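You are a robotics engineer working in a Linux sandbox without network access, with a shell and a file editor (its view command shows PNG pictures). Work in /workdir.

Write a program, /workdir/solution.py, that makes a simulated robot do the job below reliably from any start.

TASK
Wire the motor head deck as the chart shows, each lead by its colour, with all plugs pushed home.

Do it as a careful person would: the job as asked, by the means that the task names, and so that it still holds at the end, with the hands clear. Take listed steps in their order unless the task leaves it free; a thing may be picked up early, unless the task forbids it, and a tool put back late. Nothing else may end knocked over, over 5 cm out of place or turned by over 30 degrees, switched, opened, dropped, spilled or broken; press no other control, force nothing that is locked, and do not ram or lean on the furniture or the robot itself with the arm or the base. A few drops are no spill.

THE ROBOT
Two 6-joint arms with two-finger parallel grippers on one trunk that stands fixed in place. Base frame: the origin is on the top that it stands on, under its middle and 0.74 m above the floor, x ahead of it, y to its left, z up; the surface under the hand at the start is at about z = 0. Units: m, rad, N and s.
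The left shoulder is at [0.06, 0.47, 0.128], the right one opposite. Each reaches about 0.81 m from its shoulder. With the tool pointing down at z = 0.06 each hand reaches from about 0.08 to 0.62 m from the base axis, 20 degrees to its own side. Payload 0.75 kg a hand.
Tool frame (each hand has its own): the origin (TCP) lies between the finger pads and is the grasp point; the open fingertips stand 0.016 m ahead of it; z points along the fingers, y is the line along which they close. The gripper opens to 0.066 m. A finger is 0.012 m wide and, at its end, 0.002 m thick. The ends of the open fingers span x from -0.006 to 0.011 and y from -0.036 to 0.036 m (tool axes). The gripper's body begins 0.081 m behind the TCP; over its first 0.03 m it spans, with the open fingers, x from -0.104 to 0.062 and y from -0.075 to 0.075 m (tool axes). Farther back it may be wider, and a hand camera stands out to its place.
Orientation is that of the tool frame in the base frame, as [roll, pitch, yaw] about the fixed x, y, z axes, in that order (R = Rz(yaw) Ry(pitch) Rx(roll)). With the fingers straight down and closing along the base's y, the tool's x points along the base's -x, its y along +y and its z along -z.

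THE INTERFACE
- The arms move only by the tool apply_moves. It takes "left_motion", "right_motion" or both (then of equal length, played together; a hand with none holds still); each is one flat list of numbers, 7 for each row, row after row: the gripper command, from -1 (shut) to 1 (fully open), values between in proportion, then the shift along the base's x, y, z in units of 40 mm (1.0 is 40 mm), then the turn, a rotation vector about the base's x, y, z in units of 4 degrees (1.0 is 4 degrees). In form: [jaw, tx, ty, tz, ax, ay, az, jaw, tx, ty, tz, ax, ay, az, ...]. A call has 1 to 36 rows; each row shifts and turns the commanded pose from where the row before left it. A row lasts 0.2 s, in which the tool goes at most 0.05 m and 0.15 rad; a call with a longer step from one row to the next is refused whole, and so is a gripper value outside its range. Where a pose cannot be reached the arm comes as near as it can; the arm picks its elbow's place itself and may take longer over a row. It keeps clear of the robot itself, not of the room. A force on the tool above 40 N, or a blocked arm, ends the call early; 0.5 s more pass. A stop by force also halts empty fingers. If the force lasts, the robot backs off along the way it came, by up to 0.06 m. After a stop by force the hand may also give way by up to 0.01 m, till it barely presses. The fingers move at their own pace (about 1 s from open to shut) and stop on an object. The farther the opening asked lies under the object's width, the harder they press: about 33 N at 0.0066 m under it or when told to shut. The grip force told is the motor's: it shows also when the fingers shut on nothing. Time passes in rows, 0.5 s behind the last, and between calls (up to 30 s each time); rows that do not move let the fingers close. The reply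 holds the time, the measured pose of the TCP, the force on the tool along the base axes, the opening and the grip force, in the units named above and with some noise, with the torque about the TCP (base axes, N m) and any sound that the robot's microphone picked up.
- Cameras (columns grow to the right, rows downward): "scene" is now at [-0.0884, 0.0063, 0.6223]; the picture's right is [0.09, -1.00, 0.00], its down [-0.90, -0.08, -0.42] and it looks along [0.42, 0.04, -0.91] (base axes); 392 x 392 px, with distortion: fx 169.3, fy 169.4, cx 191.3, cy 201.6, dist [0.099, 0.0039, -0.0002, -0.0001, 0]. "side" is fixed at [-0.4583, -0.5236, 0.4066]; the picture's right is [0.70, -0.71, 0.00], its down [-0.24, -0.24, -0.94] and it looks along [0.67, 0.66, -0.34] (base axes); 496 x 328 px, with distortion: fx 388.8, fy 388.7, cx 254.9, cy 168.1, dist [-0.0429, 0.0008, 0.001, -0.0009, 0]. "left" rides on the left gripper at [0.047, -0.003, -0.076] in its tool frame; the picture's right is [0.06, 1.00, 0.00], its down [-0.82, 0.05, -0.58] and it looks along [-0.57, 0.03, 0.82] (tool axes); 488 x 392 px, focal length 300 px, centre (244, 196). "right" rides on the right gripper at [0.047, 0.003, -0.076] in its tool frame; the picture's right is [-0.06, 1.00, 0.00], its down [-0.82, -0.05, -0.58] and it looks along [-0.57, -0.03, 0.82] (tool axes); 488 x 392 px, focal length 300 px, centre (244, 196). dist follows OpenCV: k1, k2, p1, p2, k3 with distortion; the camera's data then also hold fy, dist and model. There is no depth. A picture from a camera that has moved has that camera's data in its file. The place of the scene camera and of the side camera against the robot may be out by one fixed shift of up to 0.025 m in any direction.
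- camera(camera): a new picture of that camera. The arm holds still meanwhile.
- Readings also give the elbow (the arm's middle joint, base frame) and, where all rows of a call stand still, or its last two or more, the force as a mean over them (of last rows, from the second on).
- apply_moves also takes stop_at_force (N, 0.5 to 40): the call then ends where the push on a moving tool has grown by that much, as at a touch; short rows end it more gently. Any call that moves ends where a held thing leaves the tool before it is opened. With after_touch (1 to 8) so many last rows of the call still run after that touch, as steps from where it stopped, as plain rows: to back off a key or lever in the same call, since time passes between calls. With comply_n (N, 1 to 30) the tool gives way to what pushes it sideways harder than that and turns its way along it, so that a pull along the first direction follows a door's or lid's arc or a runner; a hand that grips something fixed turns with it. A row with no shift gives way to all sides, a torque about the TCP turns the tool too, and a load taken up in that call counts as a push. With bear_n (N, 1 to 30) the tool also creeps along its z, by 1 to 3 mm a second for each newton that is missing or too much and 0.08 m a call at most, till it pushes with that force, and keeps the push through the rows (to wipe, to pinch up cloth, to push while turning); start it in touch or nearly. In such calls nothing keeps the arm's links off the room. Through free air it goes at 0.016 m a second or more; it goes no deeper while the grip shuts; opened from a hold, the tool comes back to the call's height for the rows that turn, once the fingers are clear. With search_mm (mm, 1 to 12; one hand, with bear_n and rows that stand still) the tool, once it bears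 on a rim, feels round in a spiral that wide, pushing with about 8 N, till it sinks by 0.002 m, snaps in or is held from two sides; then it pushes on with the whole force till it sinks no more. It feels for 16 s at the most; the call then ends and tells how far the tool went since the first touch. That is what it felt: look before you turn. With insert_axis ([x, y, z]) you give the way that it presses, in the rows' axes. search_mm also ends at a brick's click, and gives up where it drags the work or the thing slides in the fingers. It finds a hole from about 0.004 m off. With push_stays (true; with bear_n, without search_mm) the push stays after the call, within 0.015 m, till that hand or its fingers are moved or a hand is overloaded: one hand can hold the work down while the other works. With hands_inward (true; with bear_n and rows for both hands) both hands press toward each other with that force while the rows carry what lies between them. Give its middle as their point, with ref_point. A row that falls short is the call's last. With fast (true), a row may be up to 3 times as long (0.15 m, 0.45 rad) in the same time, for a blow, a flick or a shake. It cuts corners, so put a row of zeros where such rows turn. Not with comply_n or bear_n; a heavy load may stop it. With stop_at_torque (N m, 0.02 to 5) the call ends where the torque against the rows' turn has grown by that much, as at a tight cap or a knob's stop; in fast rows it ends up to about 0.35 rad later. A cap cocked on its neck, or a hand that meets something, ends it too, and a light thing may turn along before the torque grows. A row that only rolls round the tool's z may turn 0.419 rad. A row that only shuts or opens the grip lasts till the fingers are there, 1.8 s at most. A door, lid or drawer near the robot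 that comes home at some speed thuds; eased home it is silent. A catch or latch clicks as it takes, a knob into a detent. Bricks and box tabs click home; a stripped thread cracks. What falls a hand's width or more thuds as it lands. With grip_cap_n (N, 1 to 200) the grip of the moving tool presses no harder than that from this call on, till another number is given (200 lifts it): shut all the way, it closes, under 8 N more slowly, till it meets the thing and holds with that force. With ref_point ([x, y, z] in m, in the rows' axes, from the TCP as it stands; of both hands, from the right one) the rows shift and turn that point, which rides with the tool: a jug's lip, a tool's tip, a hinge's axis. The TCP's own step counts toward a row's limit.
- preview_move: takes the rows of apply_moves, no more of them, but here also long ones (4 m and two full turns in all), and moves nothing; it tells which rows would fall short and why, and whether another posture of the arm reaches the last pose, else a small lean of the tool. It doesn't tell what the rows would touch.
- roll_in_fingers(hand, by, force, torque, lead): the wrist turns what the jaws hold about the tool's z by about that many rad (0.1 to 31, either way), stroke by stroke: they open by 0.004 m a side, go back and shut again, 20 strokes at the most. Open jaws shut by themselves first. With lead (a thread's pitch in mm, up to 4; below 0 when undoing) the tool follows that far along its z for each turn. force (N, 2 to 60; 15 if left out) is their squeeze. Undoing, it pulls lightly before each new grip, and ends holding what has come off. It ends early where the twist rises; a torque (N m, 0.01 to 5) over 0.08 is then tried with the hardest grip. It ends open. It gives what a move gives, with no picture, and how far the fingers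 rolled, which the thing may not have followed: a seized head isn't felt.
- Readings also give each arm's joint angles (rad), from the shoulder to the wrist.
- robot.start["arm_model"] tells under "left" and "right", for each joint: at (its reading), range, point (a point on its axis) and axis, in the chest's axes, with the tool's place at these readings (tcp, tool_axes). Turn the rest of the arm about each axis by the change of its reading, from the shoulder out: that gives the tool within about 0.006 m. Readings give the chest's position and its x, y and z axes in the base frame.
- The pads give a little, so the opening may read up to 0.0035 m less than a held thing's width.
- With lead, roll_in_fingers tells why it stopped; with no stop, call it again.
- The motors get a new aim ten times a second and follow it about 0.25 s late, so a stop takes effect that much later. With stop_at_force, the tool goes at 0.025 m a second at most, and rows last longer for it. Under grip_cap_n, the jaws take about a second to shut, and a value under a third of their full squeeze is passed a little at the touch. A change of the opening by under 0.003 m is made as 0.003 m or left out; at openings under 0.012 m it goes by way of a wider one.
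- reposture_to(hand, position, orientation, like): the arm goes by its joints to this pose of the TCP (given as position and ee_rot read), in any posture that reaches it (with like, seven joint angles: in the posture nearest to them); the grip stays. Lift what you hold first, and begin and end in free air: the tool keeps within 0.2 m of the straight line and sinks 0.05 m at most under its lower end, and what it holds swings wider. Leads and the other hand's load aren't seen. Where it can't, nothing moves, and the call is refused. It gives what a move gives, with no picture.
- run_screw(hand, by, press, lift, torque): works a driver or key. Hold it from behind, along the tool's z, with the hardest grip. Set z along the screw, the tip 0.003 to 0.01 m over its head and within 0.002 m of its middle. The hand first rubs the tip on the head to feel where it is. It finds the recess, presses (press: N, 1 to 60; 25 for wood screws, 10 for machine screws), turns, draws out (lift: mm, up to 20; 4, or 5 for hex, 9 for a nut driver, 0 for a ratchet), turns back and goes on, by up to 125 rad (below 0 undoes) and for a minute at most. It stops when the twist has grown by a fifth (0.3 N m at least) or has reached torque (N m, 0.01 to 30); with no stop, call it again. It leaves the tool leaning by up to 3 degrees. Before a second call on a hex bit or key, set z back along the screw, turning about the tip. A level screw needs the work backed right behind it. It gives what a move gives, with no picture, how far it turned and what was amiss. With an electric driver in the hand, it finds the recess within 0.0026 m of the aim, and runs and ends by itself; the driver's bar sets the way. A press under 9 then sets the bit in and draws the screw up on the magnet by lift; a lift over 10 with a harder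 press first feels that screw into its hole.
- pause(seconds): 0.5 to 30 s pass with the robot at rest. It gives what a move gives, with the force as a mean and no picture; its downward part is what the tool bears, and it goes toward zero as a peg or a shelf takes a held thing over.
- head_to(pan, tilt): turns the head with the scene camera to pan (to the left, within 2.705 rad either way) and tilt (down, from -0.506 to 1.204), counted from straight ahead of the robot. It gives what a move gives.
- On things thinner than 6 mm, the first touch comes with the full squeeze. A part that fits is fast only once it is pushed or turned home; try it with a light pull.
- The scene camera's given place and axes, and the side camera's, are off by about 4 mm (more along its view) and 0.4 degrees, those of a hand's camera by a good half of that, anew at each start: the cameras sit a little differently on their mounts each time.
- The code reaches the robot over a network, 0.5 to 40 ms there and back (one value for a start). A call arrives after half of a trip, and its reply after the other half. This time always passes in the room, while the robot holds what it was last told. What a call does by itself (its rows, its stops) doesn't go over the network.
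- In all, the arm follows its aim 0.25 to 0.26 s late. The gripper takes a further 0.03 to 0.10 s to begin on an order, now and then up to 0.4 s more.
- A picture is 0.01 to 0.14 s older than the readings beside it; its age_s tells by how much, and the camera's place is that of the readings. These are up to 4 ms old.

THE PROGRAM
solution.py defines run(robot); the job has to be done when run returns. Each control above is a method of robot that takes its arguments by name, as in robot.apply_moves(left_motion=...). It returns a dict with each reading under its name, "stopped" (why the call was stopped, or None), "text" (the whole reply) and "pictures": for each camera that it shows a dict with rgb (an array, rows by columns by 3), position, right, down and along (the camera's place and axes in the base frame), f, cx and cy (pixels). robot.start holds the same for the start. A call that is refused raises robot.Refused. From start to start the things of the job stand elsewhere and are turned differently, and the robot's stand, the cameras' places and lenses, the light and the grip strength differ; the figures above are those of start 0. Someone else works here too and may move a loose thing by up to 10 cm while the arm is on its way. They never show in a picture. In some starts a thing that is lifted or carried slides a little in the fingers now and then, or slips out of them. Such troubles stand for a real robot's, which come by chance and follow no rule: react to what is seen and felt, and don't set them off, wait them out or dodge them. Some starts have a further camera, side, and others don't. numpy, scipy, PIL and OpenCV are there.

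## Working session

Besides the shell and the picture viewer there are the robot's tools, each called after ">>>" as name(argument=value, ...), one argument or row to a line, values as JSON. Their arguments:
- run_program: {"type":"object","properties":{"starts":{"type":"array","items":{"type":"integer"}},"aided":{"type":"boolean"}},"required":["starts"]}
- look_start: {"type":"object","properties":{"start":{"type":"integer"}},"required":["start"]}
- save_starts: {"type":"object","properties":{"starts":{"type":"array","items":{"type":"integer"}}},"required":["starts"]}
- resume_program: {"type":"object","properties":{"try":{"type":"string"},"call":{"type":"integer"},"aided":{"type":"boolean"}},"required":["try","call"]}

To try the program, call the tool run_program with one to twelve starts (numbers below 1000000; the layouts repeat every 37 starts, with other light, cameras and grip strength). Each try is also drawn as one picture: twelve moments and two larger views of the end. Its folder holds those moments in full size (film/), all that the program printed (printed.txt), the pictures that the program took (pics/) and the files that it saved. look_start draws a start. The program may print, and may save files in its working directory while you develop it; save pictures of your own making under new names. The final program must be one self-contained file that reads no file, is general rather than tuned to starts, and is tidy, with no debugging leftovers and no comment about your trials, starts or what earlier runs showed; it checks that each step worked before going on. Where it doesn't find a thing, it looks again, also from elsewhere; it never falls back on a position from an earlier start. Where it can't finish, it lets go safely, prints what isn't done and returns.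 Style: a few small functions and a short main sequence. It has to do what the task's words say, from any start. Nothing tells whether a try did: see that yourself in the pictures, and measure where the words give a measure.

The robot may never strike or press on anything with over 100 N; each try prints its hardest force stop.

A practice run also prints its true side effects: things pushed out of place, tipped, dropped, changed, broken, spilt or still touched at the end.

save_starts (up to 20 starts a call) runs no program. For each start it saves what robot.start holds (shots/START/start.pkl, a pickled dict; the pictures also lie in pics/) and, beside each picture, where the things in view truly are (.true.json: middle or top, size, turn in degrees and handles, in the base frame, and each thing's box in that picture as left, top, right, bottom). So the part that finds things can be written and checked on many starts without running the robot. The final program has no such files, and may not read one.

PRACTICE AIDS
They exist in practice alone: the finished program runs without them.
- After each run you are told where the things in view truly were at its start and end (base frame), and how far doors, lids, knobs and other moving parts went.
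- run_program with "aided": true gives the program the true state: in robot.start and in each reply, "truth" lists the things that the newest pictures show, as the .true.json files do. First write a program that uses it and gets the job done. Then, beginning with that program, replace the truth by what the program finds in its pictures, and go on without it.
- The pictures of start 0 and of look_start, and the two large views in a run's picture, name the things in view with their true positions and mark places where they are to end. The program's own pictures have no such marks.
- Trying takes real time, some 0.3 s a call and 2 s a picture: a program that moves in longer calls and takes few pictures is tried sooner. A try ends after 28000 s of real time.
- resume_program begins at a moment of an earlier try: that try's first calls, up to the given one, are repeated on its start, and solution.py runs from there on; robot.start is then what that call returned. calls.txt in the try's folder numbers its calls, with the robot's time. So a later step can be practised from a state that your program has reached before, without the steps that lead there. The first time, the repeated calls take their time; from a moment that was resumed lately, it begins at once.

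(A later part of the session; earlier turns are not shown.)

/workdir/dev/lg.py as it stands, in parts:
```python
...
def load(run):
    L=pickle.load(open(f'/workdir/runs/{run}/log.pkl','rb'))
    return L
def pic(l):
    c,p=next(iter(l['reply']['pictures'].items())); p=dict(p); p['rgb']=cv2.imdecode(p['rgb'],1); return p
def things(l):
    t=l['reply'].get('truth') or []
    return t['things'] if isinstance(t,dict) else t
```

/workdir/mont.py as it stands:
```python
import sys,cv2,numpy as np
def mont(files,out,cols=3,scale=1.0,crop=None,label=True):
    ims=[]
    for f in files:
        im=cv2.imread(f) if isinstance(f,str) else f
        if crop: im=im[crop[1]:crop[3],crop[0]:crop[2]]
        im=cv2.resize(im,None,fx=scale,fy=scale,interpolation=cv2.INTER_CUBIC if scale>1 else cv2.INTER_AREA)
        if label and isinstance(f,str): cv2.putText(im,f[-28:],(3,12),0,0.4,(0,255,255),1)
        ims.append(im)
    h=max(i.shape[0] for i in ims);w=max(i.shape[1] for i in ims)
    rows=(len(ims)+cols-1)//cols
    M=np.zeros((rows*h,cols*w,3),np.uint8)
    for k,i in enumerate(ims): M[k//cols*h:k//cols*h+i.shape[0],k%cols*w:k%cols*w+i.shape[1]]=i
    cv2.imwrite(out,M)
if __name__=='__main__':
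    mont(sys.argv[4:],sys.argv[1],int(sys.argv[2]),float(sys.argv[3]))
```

View /workdir/tmp/a.png

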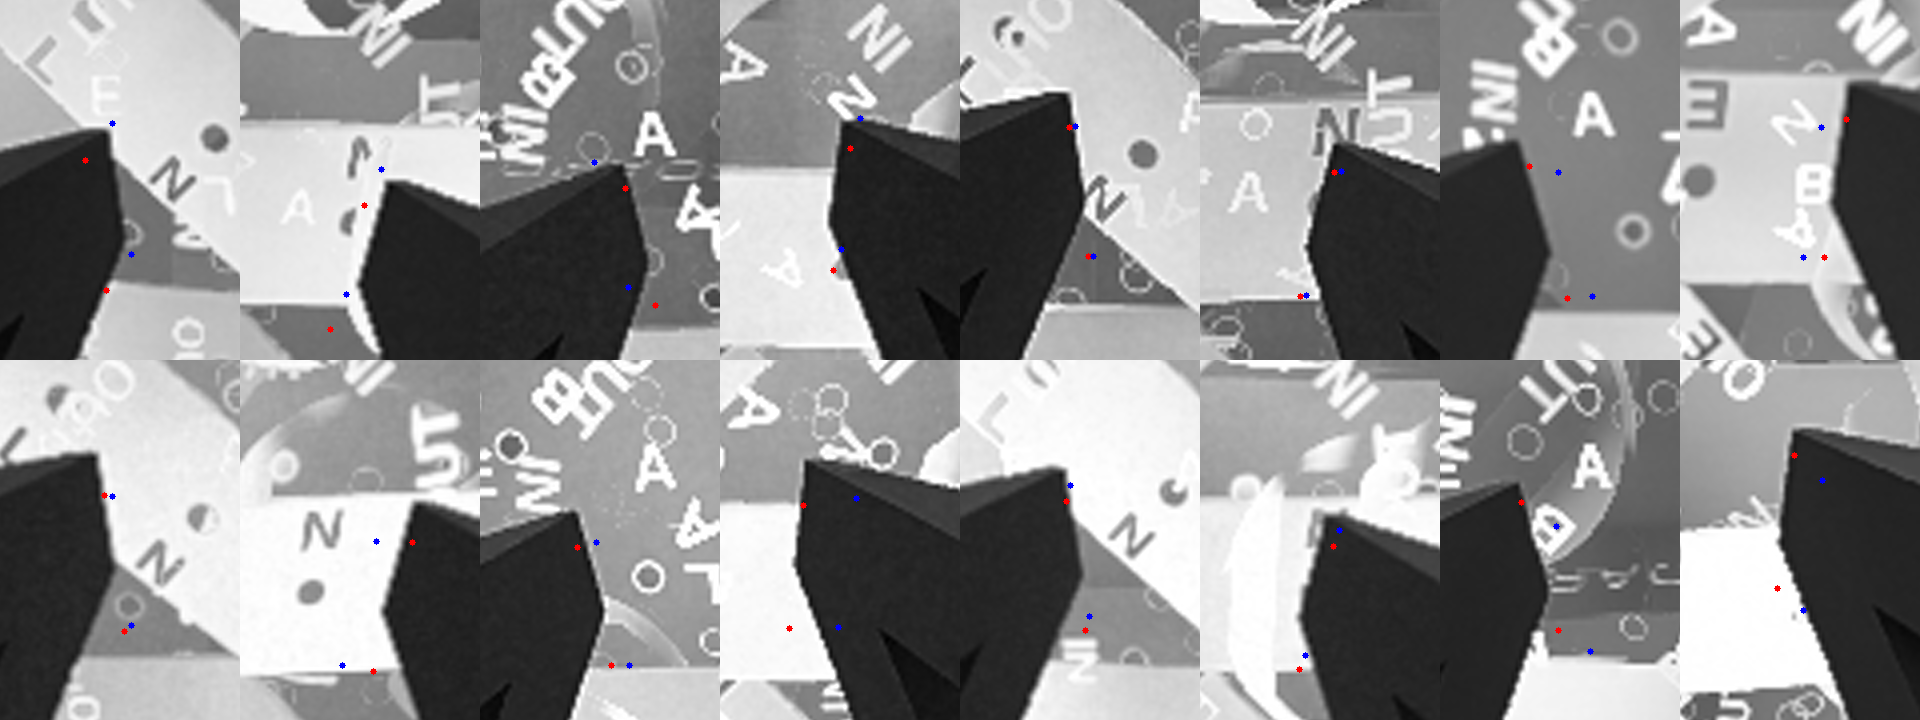

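```bash
cd /workdir && ls && cat build.sh && cat src/a_kin.py src/b_arm.py
```

```text
__pycache__
build.sh
dev
mont.py
pics
runs
shots
solution.py
src
start0
tmp
#!/bin/bash
# build.sh extra files...: core modules + extras -> solution.py
cd /workdir; cat src/[a-y]_*.py "$@" > solution.py; python3 -m py_compile solution.py
"""Wires the motor head deck as its chart shows."""
import itertools

import cv2
import numpy as np
from scipy.optimize import least_squares
from scipy.spatial.transform import Rotation

X, Y, Z = np.eye(3)
MM = 0.001
DEG = np.pi / 180


# ---------------------------------------------------------------- frames and kinematics

def turn(vector):
    return cv2.Rodrigues(np.array(vector, float))[0]


def turn_of(matrix):
    return Rotation.from_matrix(matrix).as_rotvec()


def frame(axes=np.eye(3), origin=(0, 0, 0)):
    pose = np.eye(4)
    pose[:3, :3], pose[:3, 3] = axes, origin
    return pose


def carry(pose, points):
    return np.asarray(points) @ pose[:3, :3].T + pose[:3, 3]


def shifted(pose, by):
    return frame(pose[:3, :3], pose[:3, 3] + by)


def level(angle):
    return np.array([np.cos(angle), np.sin(angle), 0])


def hand_pose(heading, lean, place, point=(0, 0, 0)):
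    """Fingers down and tipped by lean toward the camera's side, which faces heading; the tool's point is at place."""
    axes = turn(heading * Z) @ np.diag([1, -1, -1]) @ turn(lean * Y)
    return frame(axes, place - axes @ point)


SHOULDER = np.array([0.06, 0.47, 0.128])
LINKS = np.array([[0, 0, 0], [0.05955, 0, 0.3], [0.2, 0, 0], [0.1, 0, 0], [0.1047, 0, 0], [0.095, 0, 0]])
FLANGE = turn(np.pi / 2 * Y)
LOWEST = np.array([-3.05, -1.81, 0.04, -3.05, -1.83, -3.05])
HIGHEST = np.array([3.05, 1.22, 3.10, 3.05, 2.19, 3.05])


def chain(q, side):
    """The tool's pose and its Jacobian at the joint angles q."""
    axes, place, screws = np.eye(3), SHOULDER * [1, side, 1], []
    for axis, angle, link in zip((-side * Z, Y, Y, -side * X, Y, -side * X), q - [0, 0, np.pi / 2, 0, 0, 0], LINKS):
        screws.append((axes @ axis, place))
        axes = axes @ turn(axis * angle)
        place = place + axes @ link
    spin, pivot = np.transpose(screws, (1, 0, 2))
    return frame(axes @ FLANGE, place), np.c_[np.cross(spin, place - pivot), spin].T


def joints_for(pose, side):
    """Joint angles for a pose of the tool, with the forearm the right way up."""
    wrist = carry(pose, -LINKS[4:, 0].sum() * Z) - SHOULDER * [1, side, 1]
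    upper, fore, span = np.linalg.norm(LINKS[1]), LINKS[2:4, 0].sum(), np.linalg.norm(wrist)
    swing, rise = np.arctan2(wrist[1], wrist[0]), np.arcsin(wrist[2] / span)
    shoulder = np.arctan2(LINKS[1, 2], LINKS[1, 0]) - rise - np.arccos(min(1, (upper**2 + span**2 - fore**2) / (2 * upper * span)))
    pitch = np.arccos(min(1, (fore**2 + span**2 - upper**2) / (2 * fore * span))) - rise
    m = (turn(swing * Z) @ turn(pitch * Y)).T @ pose[:3, :3] @ FLANGE.T
    s = 1 if m[2, 0] < 0 else -1
    return np.array([-side * swing, shoulder, pitch - shoulder + np.pi / 2, -side * np.arctan2(s * m[1, 0], -s * m[2, 0]),
                     s * np.arccos(np.clip(m[0, 0], -1, 1)), -side * np.arctan2(s * m[0, 1], s * m[0, 2])])


# ---------------------------------------------------------------- cameras and arms

class Trouble(Exception):
    """A step did not do what it should."""


class View:
    """A picture with the pose and the lens of its camera."""

    def __init__(self, picture, before=np.eye(4), after=np.eye(4)):
        self.rgb = np.asarray(picture["rgb"])
        u, _, v = np.linalg.svd(np.c_[picture["right"], picture["down"], picture["along"]])
        self.given = frame(u @ v, picture["position"])
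        self.pose = before @ self.given @ after
        self.focal, self.centre = picture["f"], np.array([picture["cx"], picture["cy"]]) - 0.5
        self.lens = np.array(picture.get("dist", np.zeros(5)), float)

    def project(self, points, pose=None):
        pose = self.pose if pose is None else pose
        seen = (points - pose[:3, 3]) @ pose[:3, :3]
        return seen[..., :2] / np.maximum(seen[..., 2:], MM) * self.focal + self.centre

    def on_level(self, pixels, height):
        flat = (np.array(pixels, float) - self.centre) / self.focal
        rays = cv2.undistortPoints(flat.reshape(-1, 1, 2), np.eye(3), self.lens)[:, 0]
        rays = np.c_[rays, np.ones(len(rays))] @ self.pose[:3, :3].T
        return self.pose[:3, 3] + rays * (height - self.pose[2, 3]) / np.minimum(rays[:, 2:], -1e-3)


class Arm:
    """One arm, driven in true poses: its readings are corrected by the calibration in self.errors."""
    STIFFNESS = np.array([150, 200, 210, 60, 100, 10])
    STICTION = np.zeros(6)

    def __init__(self, robot, name, side):
        self.robot, self.name, self.side = robot, name, side
        self.errors = np.zeros(12)
        self.read(robot.start)
        self.aim, self.opening = self.q, self.width
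        reading = frame(Rotation.from_euler("xyz", robot.start[name + "_ee_rot"]).as_matrix(), robot.start[name + "_position"])
        self.nominal_mount = np.linalg.inv(reading) @ View(robot.start["pictures"][name]).pose

    def read(self, reply):
        self.reply = reply
        self.q = np.delete(reply[self.name + "_joint angles"], 2)
        self.width = reply[self.name + "_gripper_width"]

    def tool(self, q=None, errors=None):
        return chain((self.q if q is None else q) + (self.errors if errors is None else errors)[:6], self.side)[0]

    def mount(self, errors=None):
        errors = self.errors if errors is None else errors
        return self.nominal_mount @ frame(turn(errors[6:9]), errors[9:])

    def joints(self, pose):
        return joints_for(pose, self.side) - self.errors[:6]

    def reaches(self, pose):
        q = self.joints(pose)
        return np.all((q > LOWEST) & (q < HIGHEST)) and np.abs(self.tool(q) - pose).max() < MM

    def look(self):
        picture = self.robot.camera(camera=self.name)["pictures"][self.name]
        view = View(picture, self.tool() @ np.linalg.inv(chain(self.q, self.side)[0]), np.linalg.inv(self.nominal_mount) @ self.mount())
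        view.q = self.q
        return view

    def play(self, aims, rest=0, **options):
        """Sends the arm through these joint angles, a row for each."""
        poses = [chain(q, self.side)[0] for q in [self.aim, *aims]]
        jaw = np.clip(self.opening / 0.033 - 1, -1, 1)
        rows = [np.r_[jaw, (b[:3, 3] - a[:3, 3]) / 0.04, turn_of(b[:3, :3] @ a[:3, :3].T) / (4 * DEG)] for a, b in zip(poses, poses[1:])]
        rows += [np.r_[jaw, np.zeros(6)]] * rest
        for first in range(0, len(rows), 36):
            self.read(self.robot.apply_moves(**{self.name + "_motion": np.ravel(rows[first:first + 36]).tolist()}, **options))
            if self.reply["stopped"] or "out of reach" in self.reply["text"]:
                self.aim = self.q
                return False
        self.aim = aims[-1] if len(aims) else self.aim
        return True

    def way(self, q, goal, step):
        """Joint angles along a straight way of the tool from q to goal."""
        (start, _), (end, _) = chain(q, self.side), chain(goal, self.side)
        count = int(np.linalg.norm(end[:3, 3] - start[:3, 3]) / step) + 1
        while True:
            parts = np.linspace(0, 1, count + 1)
            axes = [chain(q + (goal - q) * s, self.side)[0][:3, :3] for s in parts]
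            if max(np.linalg.norm(turn_of(b @ a.T)) for a, b in zip(axes, axes[1:])) < 0.14:
                return [joints_for(frame(a, start[:3, 3] * (1 - s) + end[:3, 3] * s), self.side) for a, s in zip(axes[1:], parts[1:])]
            count += 1

    def move(self, *poses, step=0.04, **options):
        aims = [self.aim]
        for pose in poses:
            aims += self.way(aims[-1], self.joints(pose), step)
        return self.play(aims[1:], **options)
```

```bash
cd /workdir && cat src/c_deck.py src/d_cal.py
```

```text
# ---------------------------------------------------------------- the deck

DISC_RADIUS, DISC_TOP = 0.148, 0.0142
BLOCKS = {"MAINS": np.array([[-60.4, 22.9, 0], [-22.9, 121.7, 40.3]]) * MM,
          "MOTOR": np.array([[11.2, 6.4, 0], [49.2, 106.4, 54.3]]) * MM,
          "SWITCH": np.array([[-120.3, -35.1, 0], [-82.9, 36.3, 44.4]]) * MM,
          "BOARD": np.array([[-51.9, -109.0, 0], [35.2, -33.8, 40.4]]) * MM}
MOTOR_BODY = np.array([[45, -5, 0], [120, 70, 70]]) * MM
SOCKETS = {f"{block} {name}": np.r_[BLOCKS[block][:, :2].mean(0) + np.array([x, y]) * MM, BLOCKS[block][1, 2]]
           for block, name, x, y in [("MAINS", "L", 0, 32), ("MAINS", "N", 0, 0), ("MAINS", "E", 0, -32),
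                                     ("MOTOR", "E", 0, 32), ("MOTOR", "A", 0, 0), ("MOTOR", "B", 0, -32),
                                     ("SWITCH", "IN", 0, 17), ("SWITCH", "OUT", 0, -17), ("BOARD", "A", 23, 17),
                                     ("BOARD", "B", 23, -17), ("BOARD", "L", -23, 17), ("BOARD", "N", -23, -17)]}
CORNERS = np.array([[x, y, top] for (x0, y0, _), (x1, y1, top) in BLOCKS.values() for x, y in ((x0, y0), (x1, y1))])
OPEN_FINGERS = [np.array([(0, 190), (146, 128), (150, 160), (70, 392), (0, 392)]),
                np.array([(488, 190), (340, 128), (334, 160), (400, 392), (488, 392)])]
RED, GREEN, LIGHT, DARK, RING = range(5)


def sample(image, pixels, how=cv2.INTER_LINEAR):
    return cv2.remap(image, pixels[..., 0].astype("f4"), pixels[..., 1].astype("f4"), how, borderValue=0)


def deck_edges():
    """Points on the deck's edges, each with its direction, its kind of contrast and the normals of its two faces."""
    edges = []
    for block, kind in (("SWITCH", RED), ("BOARD", GREEN), ("MAINS", LIGHT)):
        (x0, y0, _), (x1, y1, top) = BLOCKS[block]
        corners, normals = np.array([(x0, y0, 0), (x1, y0, 0), (x1, y1, 0), (x0, y1, 0)]), [-Y, X, Y, -X]
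        for i in range(4):
            a, b, high, low = corners[i], corners[(i + 1) % 4], top * Z, DISC_TOP * Z
            for start, end, face, count in ((a + high, b + high, Z, 12), (b + low, a + low, -Z, 6), (b + high, b + low, normals[(i + 1) % 4], 4)):
                edges += [(start + (end - start) * (k + 0.5) / count, end - start, kind, face, normals[i]) for k in range(count)]
    edges += [(level(a) * DISC_RADIUS + DISC_TOP * Z, level(a + np.pi / 2), DARK, Z, level(a)) for a in np.arange(90) * 4 * DEG]
    for name, place in SOCKETS.items():
        radius, kind = (2.2 * MM, DARK) if name.startswith("MAINS") else (2.6 * MM, RING)
        edges += [(place + level(a) * radius, level(a + np.pi / 2), kind, Z, -Z) for a in np.arange(8) * 45 * DEG]
    points, along, kinds, face, other = map(np.array, zip(*edges))
    return points, along / np.linalg.norm(along, axis=1)[:, None], kinds, face, other


EDGES = deck_edges()


def hidden(points, eye):
    """Which points of the deck its blocks hide from the eye."""
    covered = np.zeros(len(points), bool)
    for low, high in [*BLOCKS.values(), MOTOR_BODY]:
        a, b = (low + MM - points) / (eye - points + 1e-9), (high - MM - points) / (eye - points + 1e-9)
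        covered |= np.maximum(np.minimum(a, b).max(1), 0) < np.maximum(a, b).min(1)
    return covered


def outline(view, camera):
    """The deck's outline points that this camera pose (deck axes) shows: points, kinds, pixels and inward normals."""
    points, along, kinds, face, other = EDGES
    to_eye = camera[:3, 3] - points
    front = (face * to_eye).sum(1) > 0
    keep = (front != ((other * to_eye).sum(1) > 0)) & (to_eye @ camera[:3, 2] < -0.03) & ~hidden(points, camera[:3, 3])
    pixels = view.project(points[keep], camera)
    tangent = view.project((points + along * MM)[keep], camera) - pixels
    tangent *= np.where(front[keep], 1, -1)[:, None] / (np.linalg.norm(tangent, axis=1)[:, None] + 1e-9)
    return points[keep], kinds[keep], pixels, tangent[:, ::-1] * [1, -1]


def contrasts(rgb):
    r, g, b = cv2.split(rgb.astype("f4"))
    light = np.log((r + g + b) / 3 + 25)
    return [2 * (r - g) / (r + g + 40), 3 * (g - r) / (r + g + 40), 0.8 * light, -0.8 * light, 1.5 * light]


def free_part(view, fingers=OPEN_FINGERS):
    free = cv2.fillPoly(np.ones(view.rgb.shape[:2], "f4"), fingers, 0)
    return cv2.erode(free, np.ones((5, 5)), borderValue=0)


def nudged(pose, step):
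    return frame(turn(step[:3]) @ pose[:3, :3], pose[:3, 3] + step[3:])


def coarse_cameras(view, camera, layers, free):
    """Camera poses near the given one, at which the deck's outline lies best on the picture's edges."""
    slopes = [[cv2.Sobel(cv2.GaussianBlur(layer, (0, 0), 2.5), -1, *way, scale=1.5) * free for way in ((1, 0), (0, 1))] for layer in layers[:RING]]
    shifts, found = np.array(list(itertools.product(range(-48, 49, 4), repeat=2))), []
    for roll, ahead in itertools.product(np.arange(-6, 7, 3) * DEG, (-0.01, 0, 0.01)):
        trial = camera @ frame(turn(roll * Z), ahead * Z)
        _, kinds, pixels, normals = outline(view, trial)
        score = np.zeros(len(shifts))
        for kind in set(kinds) - {RING}:
            at, normal = pixels[kinds == kind, None] + shifts, normals[kinds == kind]
            score += np.tanh(sample(slopes[kind][0], at) * normal[:, :1] + sample(slopes[kind][1], at) * normal[:, 1:]).sum(0)
        right, down = shifts[score.argmax()] / 330
        found.append((score.max(), trial @ frame(turn([down, -right, 0]))))
    return [pose for _, pose in sorted(found, key=lambda item: -item[0])[:3]]


def edge_offsets(layers, free, kinds, pixels, normals, spread):
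    """How far along its normal each outline point finds its edge, and how clearly."""
    steps = np.arange(-3 * spread - 2, 3 * spread + 2.1, 0.5)
    at = pixels[:, None] + steps[:, None] * normals[:, None]
    strength = np.zeros(at.shape[:2])
    for kind in set(kinds):
        line = sample(layers[kind], at[kinds == kind])
        if kind != RING:
            strength[kinds == kind, 2:-2] = line[:, 4:] - line[:, :-4]
        elif spread <= 2:
            strength[kinds == kind, 3:-3] = line[:, 3:-3] - np.maximum(line[:, 6:], line[:, :-6])
    strength = (np.maximum(strength, 0) * sample(free, at, cv2.INTER_NEAREST)) ** 4
    weight = strength / (0.15**4 + strength.max(1, keepdims=True)) * np.exp(-0.5 * (steps / spread) ** 2)
    total = weight.sum(1) + 1e-9
    return weight @ steps / total, total / (total + 0.5)


def fit_camera(view, camera, layers, free, doubt, spreads=(6, 4, 4, 3, 2, 2, 1.5, 1.5, 1, 1, 1)):
    """Pulls the camera's pose till the deck's outline lies on the edges; also gives how many points agree."""
    moved = np.zeros(6)
    for spread in spreads:
        points, kinds, pixels, normals = outline(view, camera)
        offsets, clear = edge_offsets(layers, free, kinds, pixels, normals, spread)
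        slope = np.array([((view.project(points, nudged(camera, d)) - pixels) * normals).sum(1) for d in np.eye(6) * 1e-5]).T / 1e-5
        weight = 2 * clear / (spread**2 + (1.5 * offsets) ** 2)
        step = np.linalg.solve(slope.T * weight @ slope + np.diag(doubt**-2), slope.T * weight @ offsets - moved / doubt**2)
        camera, moved = nudged(camera, step), moved + step
    return (clear / (1 + 2 * offsets**2)).sum(), camera


def track_deck(view, deck):
    """The camera's pose in the deck's axes, from an open hand's picture, and how many outline points agree."""
    layers, free = contrasts(view.rgb), free_part(view)
    sharp = [cv2.GaussianBlur(layer, (0, 0), 0.7) for layer in layers]
    starts = coarse_cameras(view, np.linalg.inv(deck) @ view.pose, layers, free)
    return max((fit_camera(view, start, sharp, free, np.repeat([0.07, 0.012], 3)) for start in starts), key=lambda fit: fit[0])


def patches(view, mask):
    """Middle and area, on the level of the blocks' tops, of each solid patch of the mask."""
    size = 2 * int(0.005 * view.focal / view.pose[2, 3] + 0.5) + 1
    mask = cv2.morphologyEx(cv2.morphologyEx(mask.astype("u1"), cv2.MORPH_OPEN, np.ones((2, 2))), cv2.MORPH_CLOSE, np.ones((3, 3)))
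    found = []
    for contour in cv2.findContours(cv2.morphologyEx(mask, cv2.MORPH_OPEN, np.ones((size, size))), cv2.RETR_EXTERNAL, cv2.CHAIN_APPROX_NONE)[0]:
        moments = cv2.moments(cv2.convexHull(view.on_level(contour[:, 0], 0.035)[:, :2].astype("f4")))
        if moments["m00"] > 5e-4:
            found.append((np.array([moments["m10"], moments["m01"], 0]) / moments["m00"], moments["m00"]))
    return found


def rough_deck(view):
    """The deck's pose from its red and its green block, or None."""
    red, green = contrasts(cv2.GaussianBlur(view.rgb, (0, 0), 0.7))[:2]
    switch, board = (BLOCKS[name].mean(0) * [1, 1, 0] for name in ("SWITCH", "BOARD"))
    best, deck = 12, None
    for (a, area_a), (b, area_b) in itertools.product(patches(view, red > 0.55), patches(view, (green > 0.3) & (view.rgb[..., 1] > view.rgb[..., 2]))):
        misfit = ((np.linalg.norm(b - a) - np.linalg.norm(board - switch)) / 0.01) ** 2 + (np.log([area_a / 0.0028, area_b / 0.0065]) ** 2).sum() / 0.15
        if misfit < best and np.linalg.norm(a) < 0.6:
            axes = turn((np.arctan2(*(b - a)[1::-1]) - np.arctan2(*(board - switch)[1::-1])) * Z)
            best, deck = misfit, frame(axes, (a + b) / 2 - axes @ (switch + board) / 2)
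    return deck


# ---------------------------------------------------------------- calibration

def unit(vector):
    return np.asarray(vector, float) / np.linalg.norm(vector)


def looking_pose(arm, eye, target, heading):
    """The tool's pose that points its camera from the eye at the target, drawn toward the shoulder till it is in reach."""
    for back in np.arange(0, 0.4, 0.02):
        place = eye + unit((SHOULDER * [1, arm.side, 1] - eye) * [1, 1, 0]) * back
        along = unit(target - place)
        right = unit(np.cross(along, level(heading)))
        pose = frame(np.c_[right, np.cross(along, right), along], place) @ np.linalg.inv(arm.mount())
        if arm.reaches(pose):
            return pose
    raise Trouble("no place to look from")


def park(arm):
    arm.move(hand_pose(np.pi - arm.side * 45 * DEG, 0, np.array([0.22, 0.36 * arm.side, 0.24])))


def adjust(arms, deck, sightings):
    """Fits the arms' joint and camera errors and the deck's pose to all sightings of the deck."""
    doubt = np.r_[np.array([2, 2, 2, 4, 3, 4, 0.25, 0.25, 0.25]) * DEG, np.array([2, 2, 3]) * MM]

    def misfit(x):
        pose, rows = frame(turn(x[2] * Z), [x[0], x[1], 0]), [x[3:] / np.tile(doubt, len(arms))]
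        for arm, view, camera in sightings:
            errors = x[3:].reshape(-1, 12)[arms.index(arm)]
            eye = arm.tool(view.q, errors) @ np.linalg.inv(chain(view.q, arm.side)[0]) @ view.given @ frame(turn(errors[6:9]), errors[9:])
            gap = carry(np.linalg.inv(eye) @ pose, CORNERS) - carry(np.linalg.inv(camera), CORNERS)
            rows.append((gap / [1.5 * MM, 1.5 * MM, 2 * MM]).ravel())
        return np.concatenate(rows)

    start = np.r_[deck[:2, 3], turn_of(deck[:3, :3])[2], np.ravel([arm.errors for arm in arms])]
    x = least_squares(misfit, start, loss="soft_l1", f_scale=2, x_scale=0.01, ftol=1e-4).x
    for arm, errors in zip(arms, x[3:].reshape(-1, 12)):
        arm.errors = errors
    return frame(turn(x[2] * Z), [x[0], x[1], 0])


def find_deck(robot):
    for pan, tilt in ((0, 1.1), (0.3, 1.2), (-0.3, 1.2), (0, 0.8)):
        robot.head_to(pan=pan, tilt=tilt)
        deck = rough_deck(View(robot.camera(camera="scene")["pictures"]["scene"]))
        if deck is not None:
            return deck
    raise Trouble("the deck was not found")


def calibrate(arms, deck):
    """Each hand looks at the deck from several sides, which tells where the deck and the hands truly are."""
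    sightings = []
    for arm in arms:
        seen = 0
        for swing, aside, height in ((90, 0.05, 0.3), (90, 0.17, 0.2), (135, 0.1, 0.24), (180, 0.06, 0.25), (45, 0.03, 0.24), (0, 0.13, 0.22), (-45, 0.08, 0.25), (-80, 0.08, 0.24)):
            heading, middle = np.pi - arm.side * swing * DEG, deck[:3, 3] + [-0.02, 0, 0.03]
            eye = np.maximum(middle + level(heading) * aside + height * Z, [0.1, -1, 0])
            arm.move(looking_pose(arm, eye, middle - level(heading) * 0.02, heading))
            view = arm.look()
            guesses = [deck] if seen else [deck, rough_deck(view)]
            agree, camera = max((track_deck(view, guess) for guess in guesses if guess is not None), key=lambda fit: fit[0])
            note("calib", arm.name, round(agree), ((view.pose @ np.linalg.inv(camera))[:3, 3] - deck[:3, 3]) / MM)
            if agree > 70:
                sightings.append((arm, view, camera))
                deck, seen = adjust(arms, deck, sightings), seen + 1
        park(arm)
        if seen < 4:
            raise Trouble(f"the {arm.name} hand did not see the deck")
    return deck
```

```bash
cd /workdir && cat dev/log.py dev/lg.py dev/f1.py; cat dev/base2.py; ls runs
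```

```text
# ---- development only
import pickle, traceback, time
np.set_printoptions(precision=2, suppress=True, linewidth=200)
LOG = []
CLOCK = [0]
def note(*a):
    print("%6.1f #%d" % (CLOCK[0], sum(1 for l in LOG if 'call' in l)), *a)
def keep(**k):
    LOG.append(k)
class Logged:
    def __init__(s, robot):
        s.robot, s.start, s.Refused, s.truth = robot, robot.start, robot.Refused, robot.start.get("truth")
    def __getattr__(s, name):
        def call(**k):
            r = getattr(s.robot, name)(**k)
            CLOCK[0] = r.get("t", CLOCK[0])
            if "truth" in r: s.truth = r["truth"]
            q = {a: b for a, b in r.items() if a != "pictures"}
            q["pictures"] = {c: {a: (cv2.imencode(".png", b)[1] if a == "rgb" else b) for a, b in p.items()} for c, p in (r.get("pictures") or {}).items()}
            LOG.append(dict(call=name, args=k, reply=q))
            if name == "apply_moves" and (r["stopped"] or "out of reach" in r["text"] or "heard" in r):
                note("   !", (r["stopped"] or "")[:110], [(a, b) for a, b in r.items() if "reach" in a or a == "heard"])
            return r
        return call
def logged(main):
    def run(robot):
        t = time.time()
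        try:
            main(Logged(robot))
        except Exception:
            traceback.print_exc(file=__import__("sys").stdout)
        print("wall %.0f cpu %.0f" % (time.time() - t, time.process_time()))
        pickle.dump(LOG, open("log.pkl", "wb"))
    return run
import pickle,cv2,numpy as np
np.set_printoptions(precision=2,suppress=True,linewidth=200)
def load(run):
    L=pickle.load(open(f'/workdir/runs/{run}/log.pkl','rb'))
    return L
def pic(l):
    c,p=next(iter(l['reply']['pictures'].items())); p=dict(p); p['rgb']=cv2.imdecode(p['rgb'],1); return p
def things(l):
    t=l['reply'].get('truth') or []
    return t['things'] if isinstance(t,dict) else t
def main(robot):
    arms=[Arm(robot,'left',1),Arm(robot,'right',-1)]
    for arm in arms: park(arm)
    deck=calibrate(arms,find_deck(robot))
    note(deck[:3,3]/MM,turn_of(deck[:3,:3])/DEG)
    for arm in arms: note(arm.errors[:9]/DEG,arm.errors[9:]/MM)
    keep(deck=deck,errors=[a.errors for a in arms])
    rng=np.random.default_rng(1)
    for arm in arms:
        for x,y in ((0.12,0.2),(0.3,0.22),(0.25,0.38)):
            eye=np.array([x,y*arm.side+deck[1,3],0.3])
            arm.move(looking_pose(arm,eye,eye*[1,1,0]+[0.04,0,0],np.pi)); v=arm.look(); keep(view=v.pose,tag='survey')
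        for base in ([0.2,0.25*arm.side,0.12],[0.28,0.0,0.16]):
            for i in range(10):
                T=hand_pose(np.pi-arm.side*np.pi/3,-0.4,np.array(base)+rng.uniform(-1,1,3)*(0.02 if i%2 else 0.006))
                q0=arm.q; arm.move(T); keep(side=arm.side,q0=q0,aim=arm.aim,q=arm.q,F=arm.reply[arm.name+'_ft_force'],T=arm.reply[arm.name+'_torque'])
        park(arm)
run=logged(main)
SG={'left':1,'right':-1}
class CBot(Bot):
    def q(s,h):
        p,R=s.pose(h); return ik(p,R,SG[h],np.array(s.last[h+'_joint angles'])[[0,1,3,4,5,6]])
    def true(s,h):
        return chain(s.q(h)+CAL0[SG[h]][0],SG[h])[:2]
    def goto(s,h,p,R,it=1,**kw):
        q=ik(np.array(p,float),R,SG[h],s.q(h))-CAL0[SG[h]][0]
        return s.go(h,*chain(q,SG[h])[:2],it=it,**kw)
    def report(s,h,tag):
        p,R=s.true(h); L=s.last
        extra={k:v for k,v in L.items() if not k.startswith(('left_','right_','chest','head','left joints','right joints','stopped')) and k not in('text','t','truth','pictures')}
        print('t=%.1f'%L['t'],tag,h[0],(p*1e3).round(1),'F',L[h+'_ft_force'],'w',L[h+'_gripper_width'],(L['stopped'] or '')[:90],extra or '')
        s.log.append(dict(tag=tag,cam=None,last={k:v for k,v in L.items() if k!='pictures'}))
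    def tell(s,col,h='left'):
        x=min(s.plugs(col),key=lambda x:np.linalg.norm(np.array(x['centre'])-s.true(h)[0]))
        print('   truth',x['centre'],x.get('yaw'),x.get('tilt')); return x
def deckpt(x,y,z): return np.array([0.2438,0.0492,0.0067])+rz(0.0039)@np.array([x,y,z])*0.9948e-3
KP=np.array([150,180,160,60,90,10.])
def jac(q,sg,pt):
    _,_,pts,ax=chain(q,sg); return np.vstack([np.cross(ax,pt-pts).T,ax.T])
def wrench_cmd(q,sg,tip_tool,F,T=(0,0,0)):
    p,R=chain(q,sg)[:2]
    return chain(q+jac(q,sg,p+R@tip_tool).T@np.r_[F,T]/KP,sg)[:2]
003_start0
004_start0
005_start0
006_start0
007_start0
008_start0
009_start0
010_start0
011_start0
012_start0
013_start0
014_start0
015_start0
015_start12
015_start16
015_start4
```

View /workdir/start0/pics/000_scene.png

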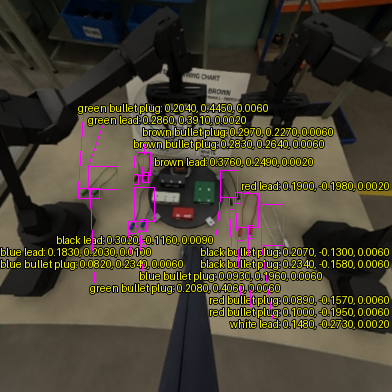

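```bash
cd /workdir && ls runs/015_start0 runs/015_start0/* | head -60; cat dev/e8.py; cat dev/e5.py | head -80; python3 - <<'E'
import sys; sys.path.insert(0,'dev')
from lg import *
L=load('015_start0')
for l in L:
    if l.get('call')=='camera' and things(l):
        for t in things(l): print(t)
        break
print(L[0]['reply']['text'])
E
```

```text
runs/015_start0/calls.txt
runs/015_start0/film.png
runs/015_start0/log.pkl
runs/015_start0/printed.txt
runs/015_start0/solution.py

runs/015_start0:
calls.txt
film
film.png
log.pkl
pics
printed.txt
solution.py

runs/015_start0/film:
00_0s.png
01_11s.png
02_17s.png
03_30s.png
04_44s.png
05_53s.png
06_64s.png
07_70s.png
08_81s.png
09_92s.png
10_97s.png
11_104s.png

runs/015_start0/pics:
000_left.json
000_left.png
000_right.json
000_right.png
000_scene.json
000_scene.png
000_side.json
000_side.png
004_scene.json
004_scene.png
006_left.json
006_left.png
008_left.json
008_left.png
011_left.json
011_left.png
013_left.json
013_left.png
016_left.json
016_left.png
018_left.json
018_left.png
020_left.json
020_left.png
023_left.json
023_left.png
027_right.json
027_right.png
029_right.json
029_right.png
def run(robot):
    b=CBot(robot); h='left'
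    b.rel(h,[0.002,-0.002,0.0],n=1,hold=1)
    b.pic(h); b.tell('blue')
    b.rel(h,hold=1,bear_n=30,search_mm=4,insert_axis=[0,0,-1],tag='search')
    b.pic(h); b.tell('blue'); b.pic('right')
    b.grip(h,0.02,hold=2)
    b.pic(h); b.tell('blue'); b.pic('right')
    b.save()
def run(robot):
    b=Bot(robot); h='left'
    b.go('right',[0.2,-0.2,0.2],toolR(180,0))
    b.go(h,[0.2,0.25,0.12],toolR(90,-45))
    b.go(h,[0.2,0.25,0.04],toolR(90,-45),it=2)
    b.pic(h); b.tell('blue')
    b.rel(h,grip_cap_n=6,hold=3,tag='cap')
    b.rel(h,[0,0,-0.03],n=15,stop_at_force=4,tag='touch')
    b.pic(h); b.tell('blue')
    for i in range(5):
        b.rel(h,[0,0.004,-0.001 if i<2 else -0.0005],n=2,tag='drag')
        b.pic(h); b.tell('blue')
    b.rel(h,[0,0,0.03],grip_cap_n=200,hold=2)
    b.pic(h); b.tell('blue')
    b.save()
{'name': 'brown lead', 'centre': [0.376, 0.249, 0.002], 'corners': [[0.318, 0.223, 0.006], [0.424, 0.237, 0.002], [0.421, 0.275, 0.002], [0.305, 0.26, 0.006]], 'top_z': 0.006}
{'name': 'brown bullet plug', 'centre': [0.283, 0.264, 0.006], 'size': [0.011, 0.011, 0.048], 'yaw': -101.0, 'tilt': 90, 'foot_top_z': [0.0, 0.011]}
{'name': 'brown bullet plug', 'centre': [0.297, 0.227, 0.006], 'size': [0.011, 0.011, 0.048], 'yaw': -101.0, 'tilt': 90, 'foot_top_z': [0.0, 0.011]}
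{'name': 'black lead', 'centre': [0.302, -0.116, 0.009], 'corners': [[0.255, -0.153, 0.006], [0.355, -0.116, 0.004], [0.341, -0.086, 0.017], [0.228, -0.124, 0.006]], 'top_z': 0.022}
{'name': 'black bullet plug', 'centre': [0.207, -0.13, 0.006], 'size': [0.011, 0.011, 0.048], 'yaw': -76.0, 'tilt': 90, 'foot_top_z': [0.0, 0.011]}
{'name': 'black bullet plug', 'centre': [0.234, -0.158, 0.006], 'size': [0.011, 0.011, 0.048], 'yaw': -76.0, 'tilt': 90, 'foot_top_z': [0.0, 0.011]}
{'name': 'blue lead', 'centre': [0.183, 0.203, 0.01], 'corners': [[0.114, 0.19, 0.006], [0.24, 0.183, 0.021], [0.239, 0.218, 0.009], [0.103, 0.228, 0.006]], 'top_z': 0.022}
{'name': 'blue bullet plug', 'centre': [0.082, 0.234, 0.006], 'size': [0.011, 0.011, 0.048], 'yaw': -105.0, 'tilt': 90, 'foot_top_z': [0.0, 0.011]}
{'name': 'blue bullet plug', 'centre': [0.093, 0.196, 0.006], 'size': [0.011, 0.011, 0.048], 'yaw': -105.0, 'tilt': 90, 'foot_top_z': [0.0, 0.011]}
{'name': 'green lead', 'centre': [0.286, 0.391, 0.002], 'corners': [[0.322, 0.351, 0.002], [0.338, 0.382, 0.002], [0.224, 0.436, 0.006], [0.228, 0.397, 0.006]], 'top_z': 0.006}
{'name': 'green bullet plug', 'centre': [0.204, 0.445, 0.006], 'size': [0.011, 0.011, 0.048], 'yaw': -114.0, 'tilt': 90, 'foot_top_z': [0.0, 0.011]}
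{'name': 'green bullet plug', 'centre': [0.208, 0.406, 0.006], 'size': [0.011, 0.011, 0.048], 'yaw': -114.0, 'tilt': 90, 'foot_top_z': [0.0, 0.011]}
{'name': 'red lead', 'centre': [0.19, -0.198, 0.002], 'corners': [[0.247, -0.23, 0.002], [0.255, -0.203, 0.002], [0.11, -0.162, 0.006], [0.121, -0.2, 0.006]], 'top_z': 0.006}
{'name': 'red bullet plug', 'centre': [0.089, -0.157, 0.006], 'size': [0.011, 0.011, 0.048], 'yaw': -103.0, 'tilt': 90, 'foot_top_z': [0.0, 0.011]}
{'name': 'red bullet plug', 'centre': [0.1, -0.195, 0.006], 'size': [0.011, 0.011, 0.048], 'yaw': -103.0, 'tilt': 90, 'foot_top_z': [0.0, 0.011]}
{'name': 'white lead', 'centre': [0.148, -0.273, 0.002], 'corners': [[0.087, -0.305, 0.006], [0.21, -0.277, 0.002], [0.205, -0.245, 0.002], [0.061, -0.275, 0.006]], 'top_z': 0.006}
t: 2.1
left_position: [0.2192, 0.3582, 0.2476]
left_ee_rot: [-3.121, 0.007, 2.363]
left_ft_force: [0.7, -1.0, 1.6]
left_torque: [-0.04, -0.02, 0.05]
left_gripper_width: 0.0659
left_grip_force: 0.1
left_joint angles: [0.592, -0.543, 0.0, 2.007, 0.021, 1.676, -0.187]
left_elbow: [-0.0261, 0.528, 0.416]
right_position: [0.3177, -0.154, 0.2356]
right_ee_rot: [-3.128, -0.011, 3.14]
right_ft_force: [1.2, 0.1, 0.6]
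right_torque: [-0.04, 0.03, 0.03]
right_gripper_width: 0.0659
right_grip_force: 0.0
right_joint angles: [0.887, 0.18, 0.0, 1.314, 0.0, 1.665, 0.888]
right_elbow: [0.131, -0.3831, 0.4129]
left joints allow a turn about the tool's z of: [2.793, -3.142]
chest position: [0.0001, -0.0003, 0.1279]
chest axes: [[1.0, 0.0, 0.0], [0.0, 1.0, 0.0], [0.0, 0.0, 1.0]]
head pan, tilt: [0.087, 1.134]
```

```bash
cd /workdir && python3 - <<'E'
import sys; sys.path.insert(0,'dev')
from lg import *
from mont import mont
ims=[]
for r in ('015_start0','015_start12'):
    L=load(r)
    for i,l in enumerate(L):
        if l.get('tag')=='survey':
            ims.append(pic(L[i-1])['rgb'])
mont(ims,'tmp/a.png',3,1)
E
ls runs/009_start0/pics runs/011_start0/pics runs/014_start0/pics | grep png | tr '\n' ' '
```

```text
000_left.png 000_right.png 000_scene.png 000_side.png 010_left.png 015_left.png 018_left.png 020_left.png 022_left.png 024_left.png 026_left.png 028_left.png 031_left.png 033_left.png 035_left.png 038_left.png 047_left.png 048_right.png 050_right.png 051_left.png 053_left.png 054_right.png 057_left.png 058_right.png 061_left.png 062_right.png 064_left.png 065_right.png 067_left.png 068_right.png 054_right.png 056_left.png 059_left.png 060_right.png 062_left.png 063_right.png 
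```

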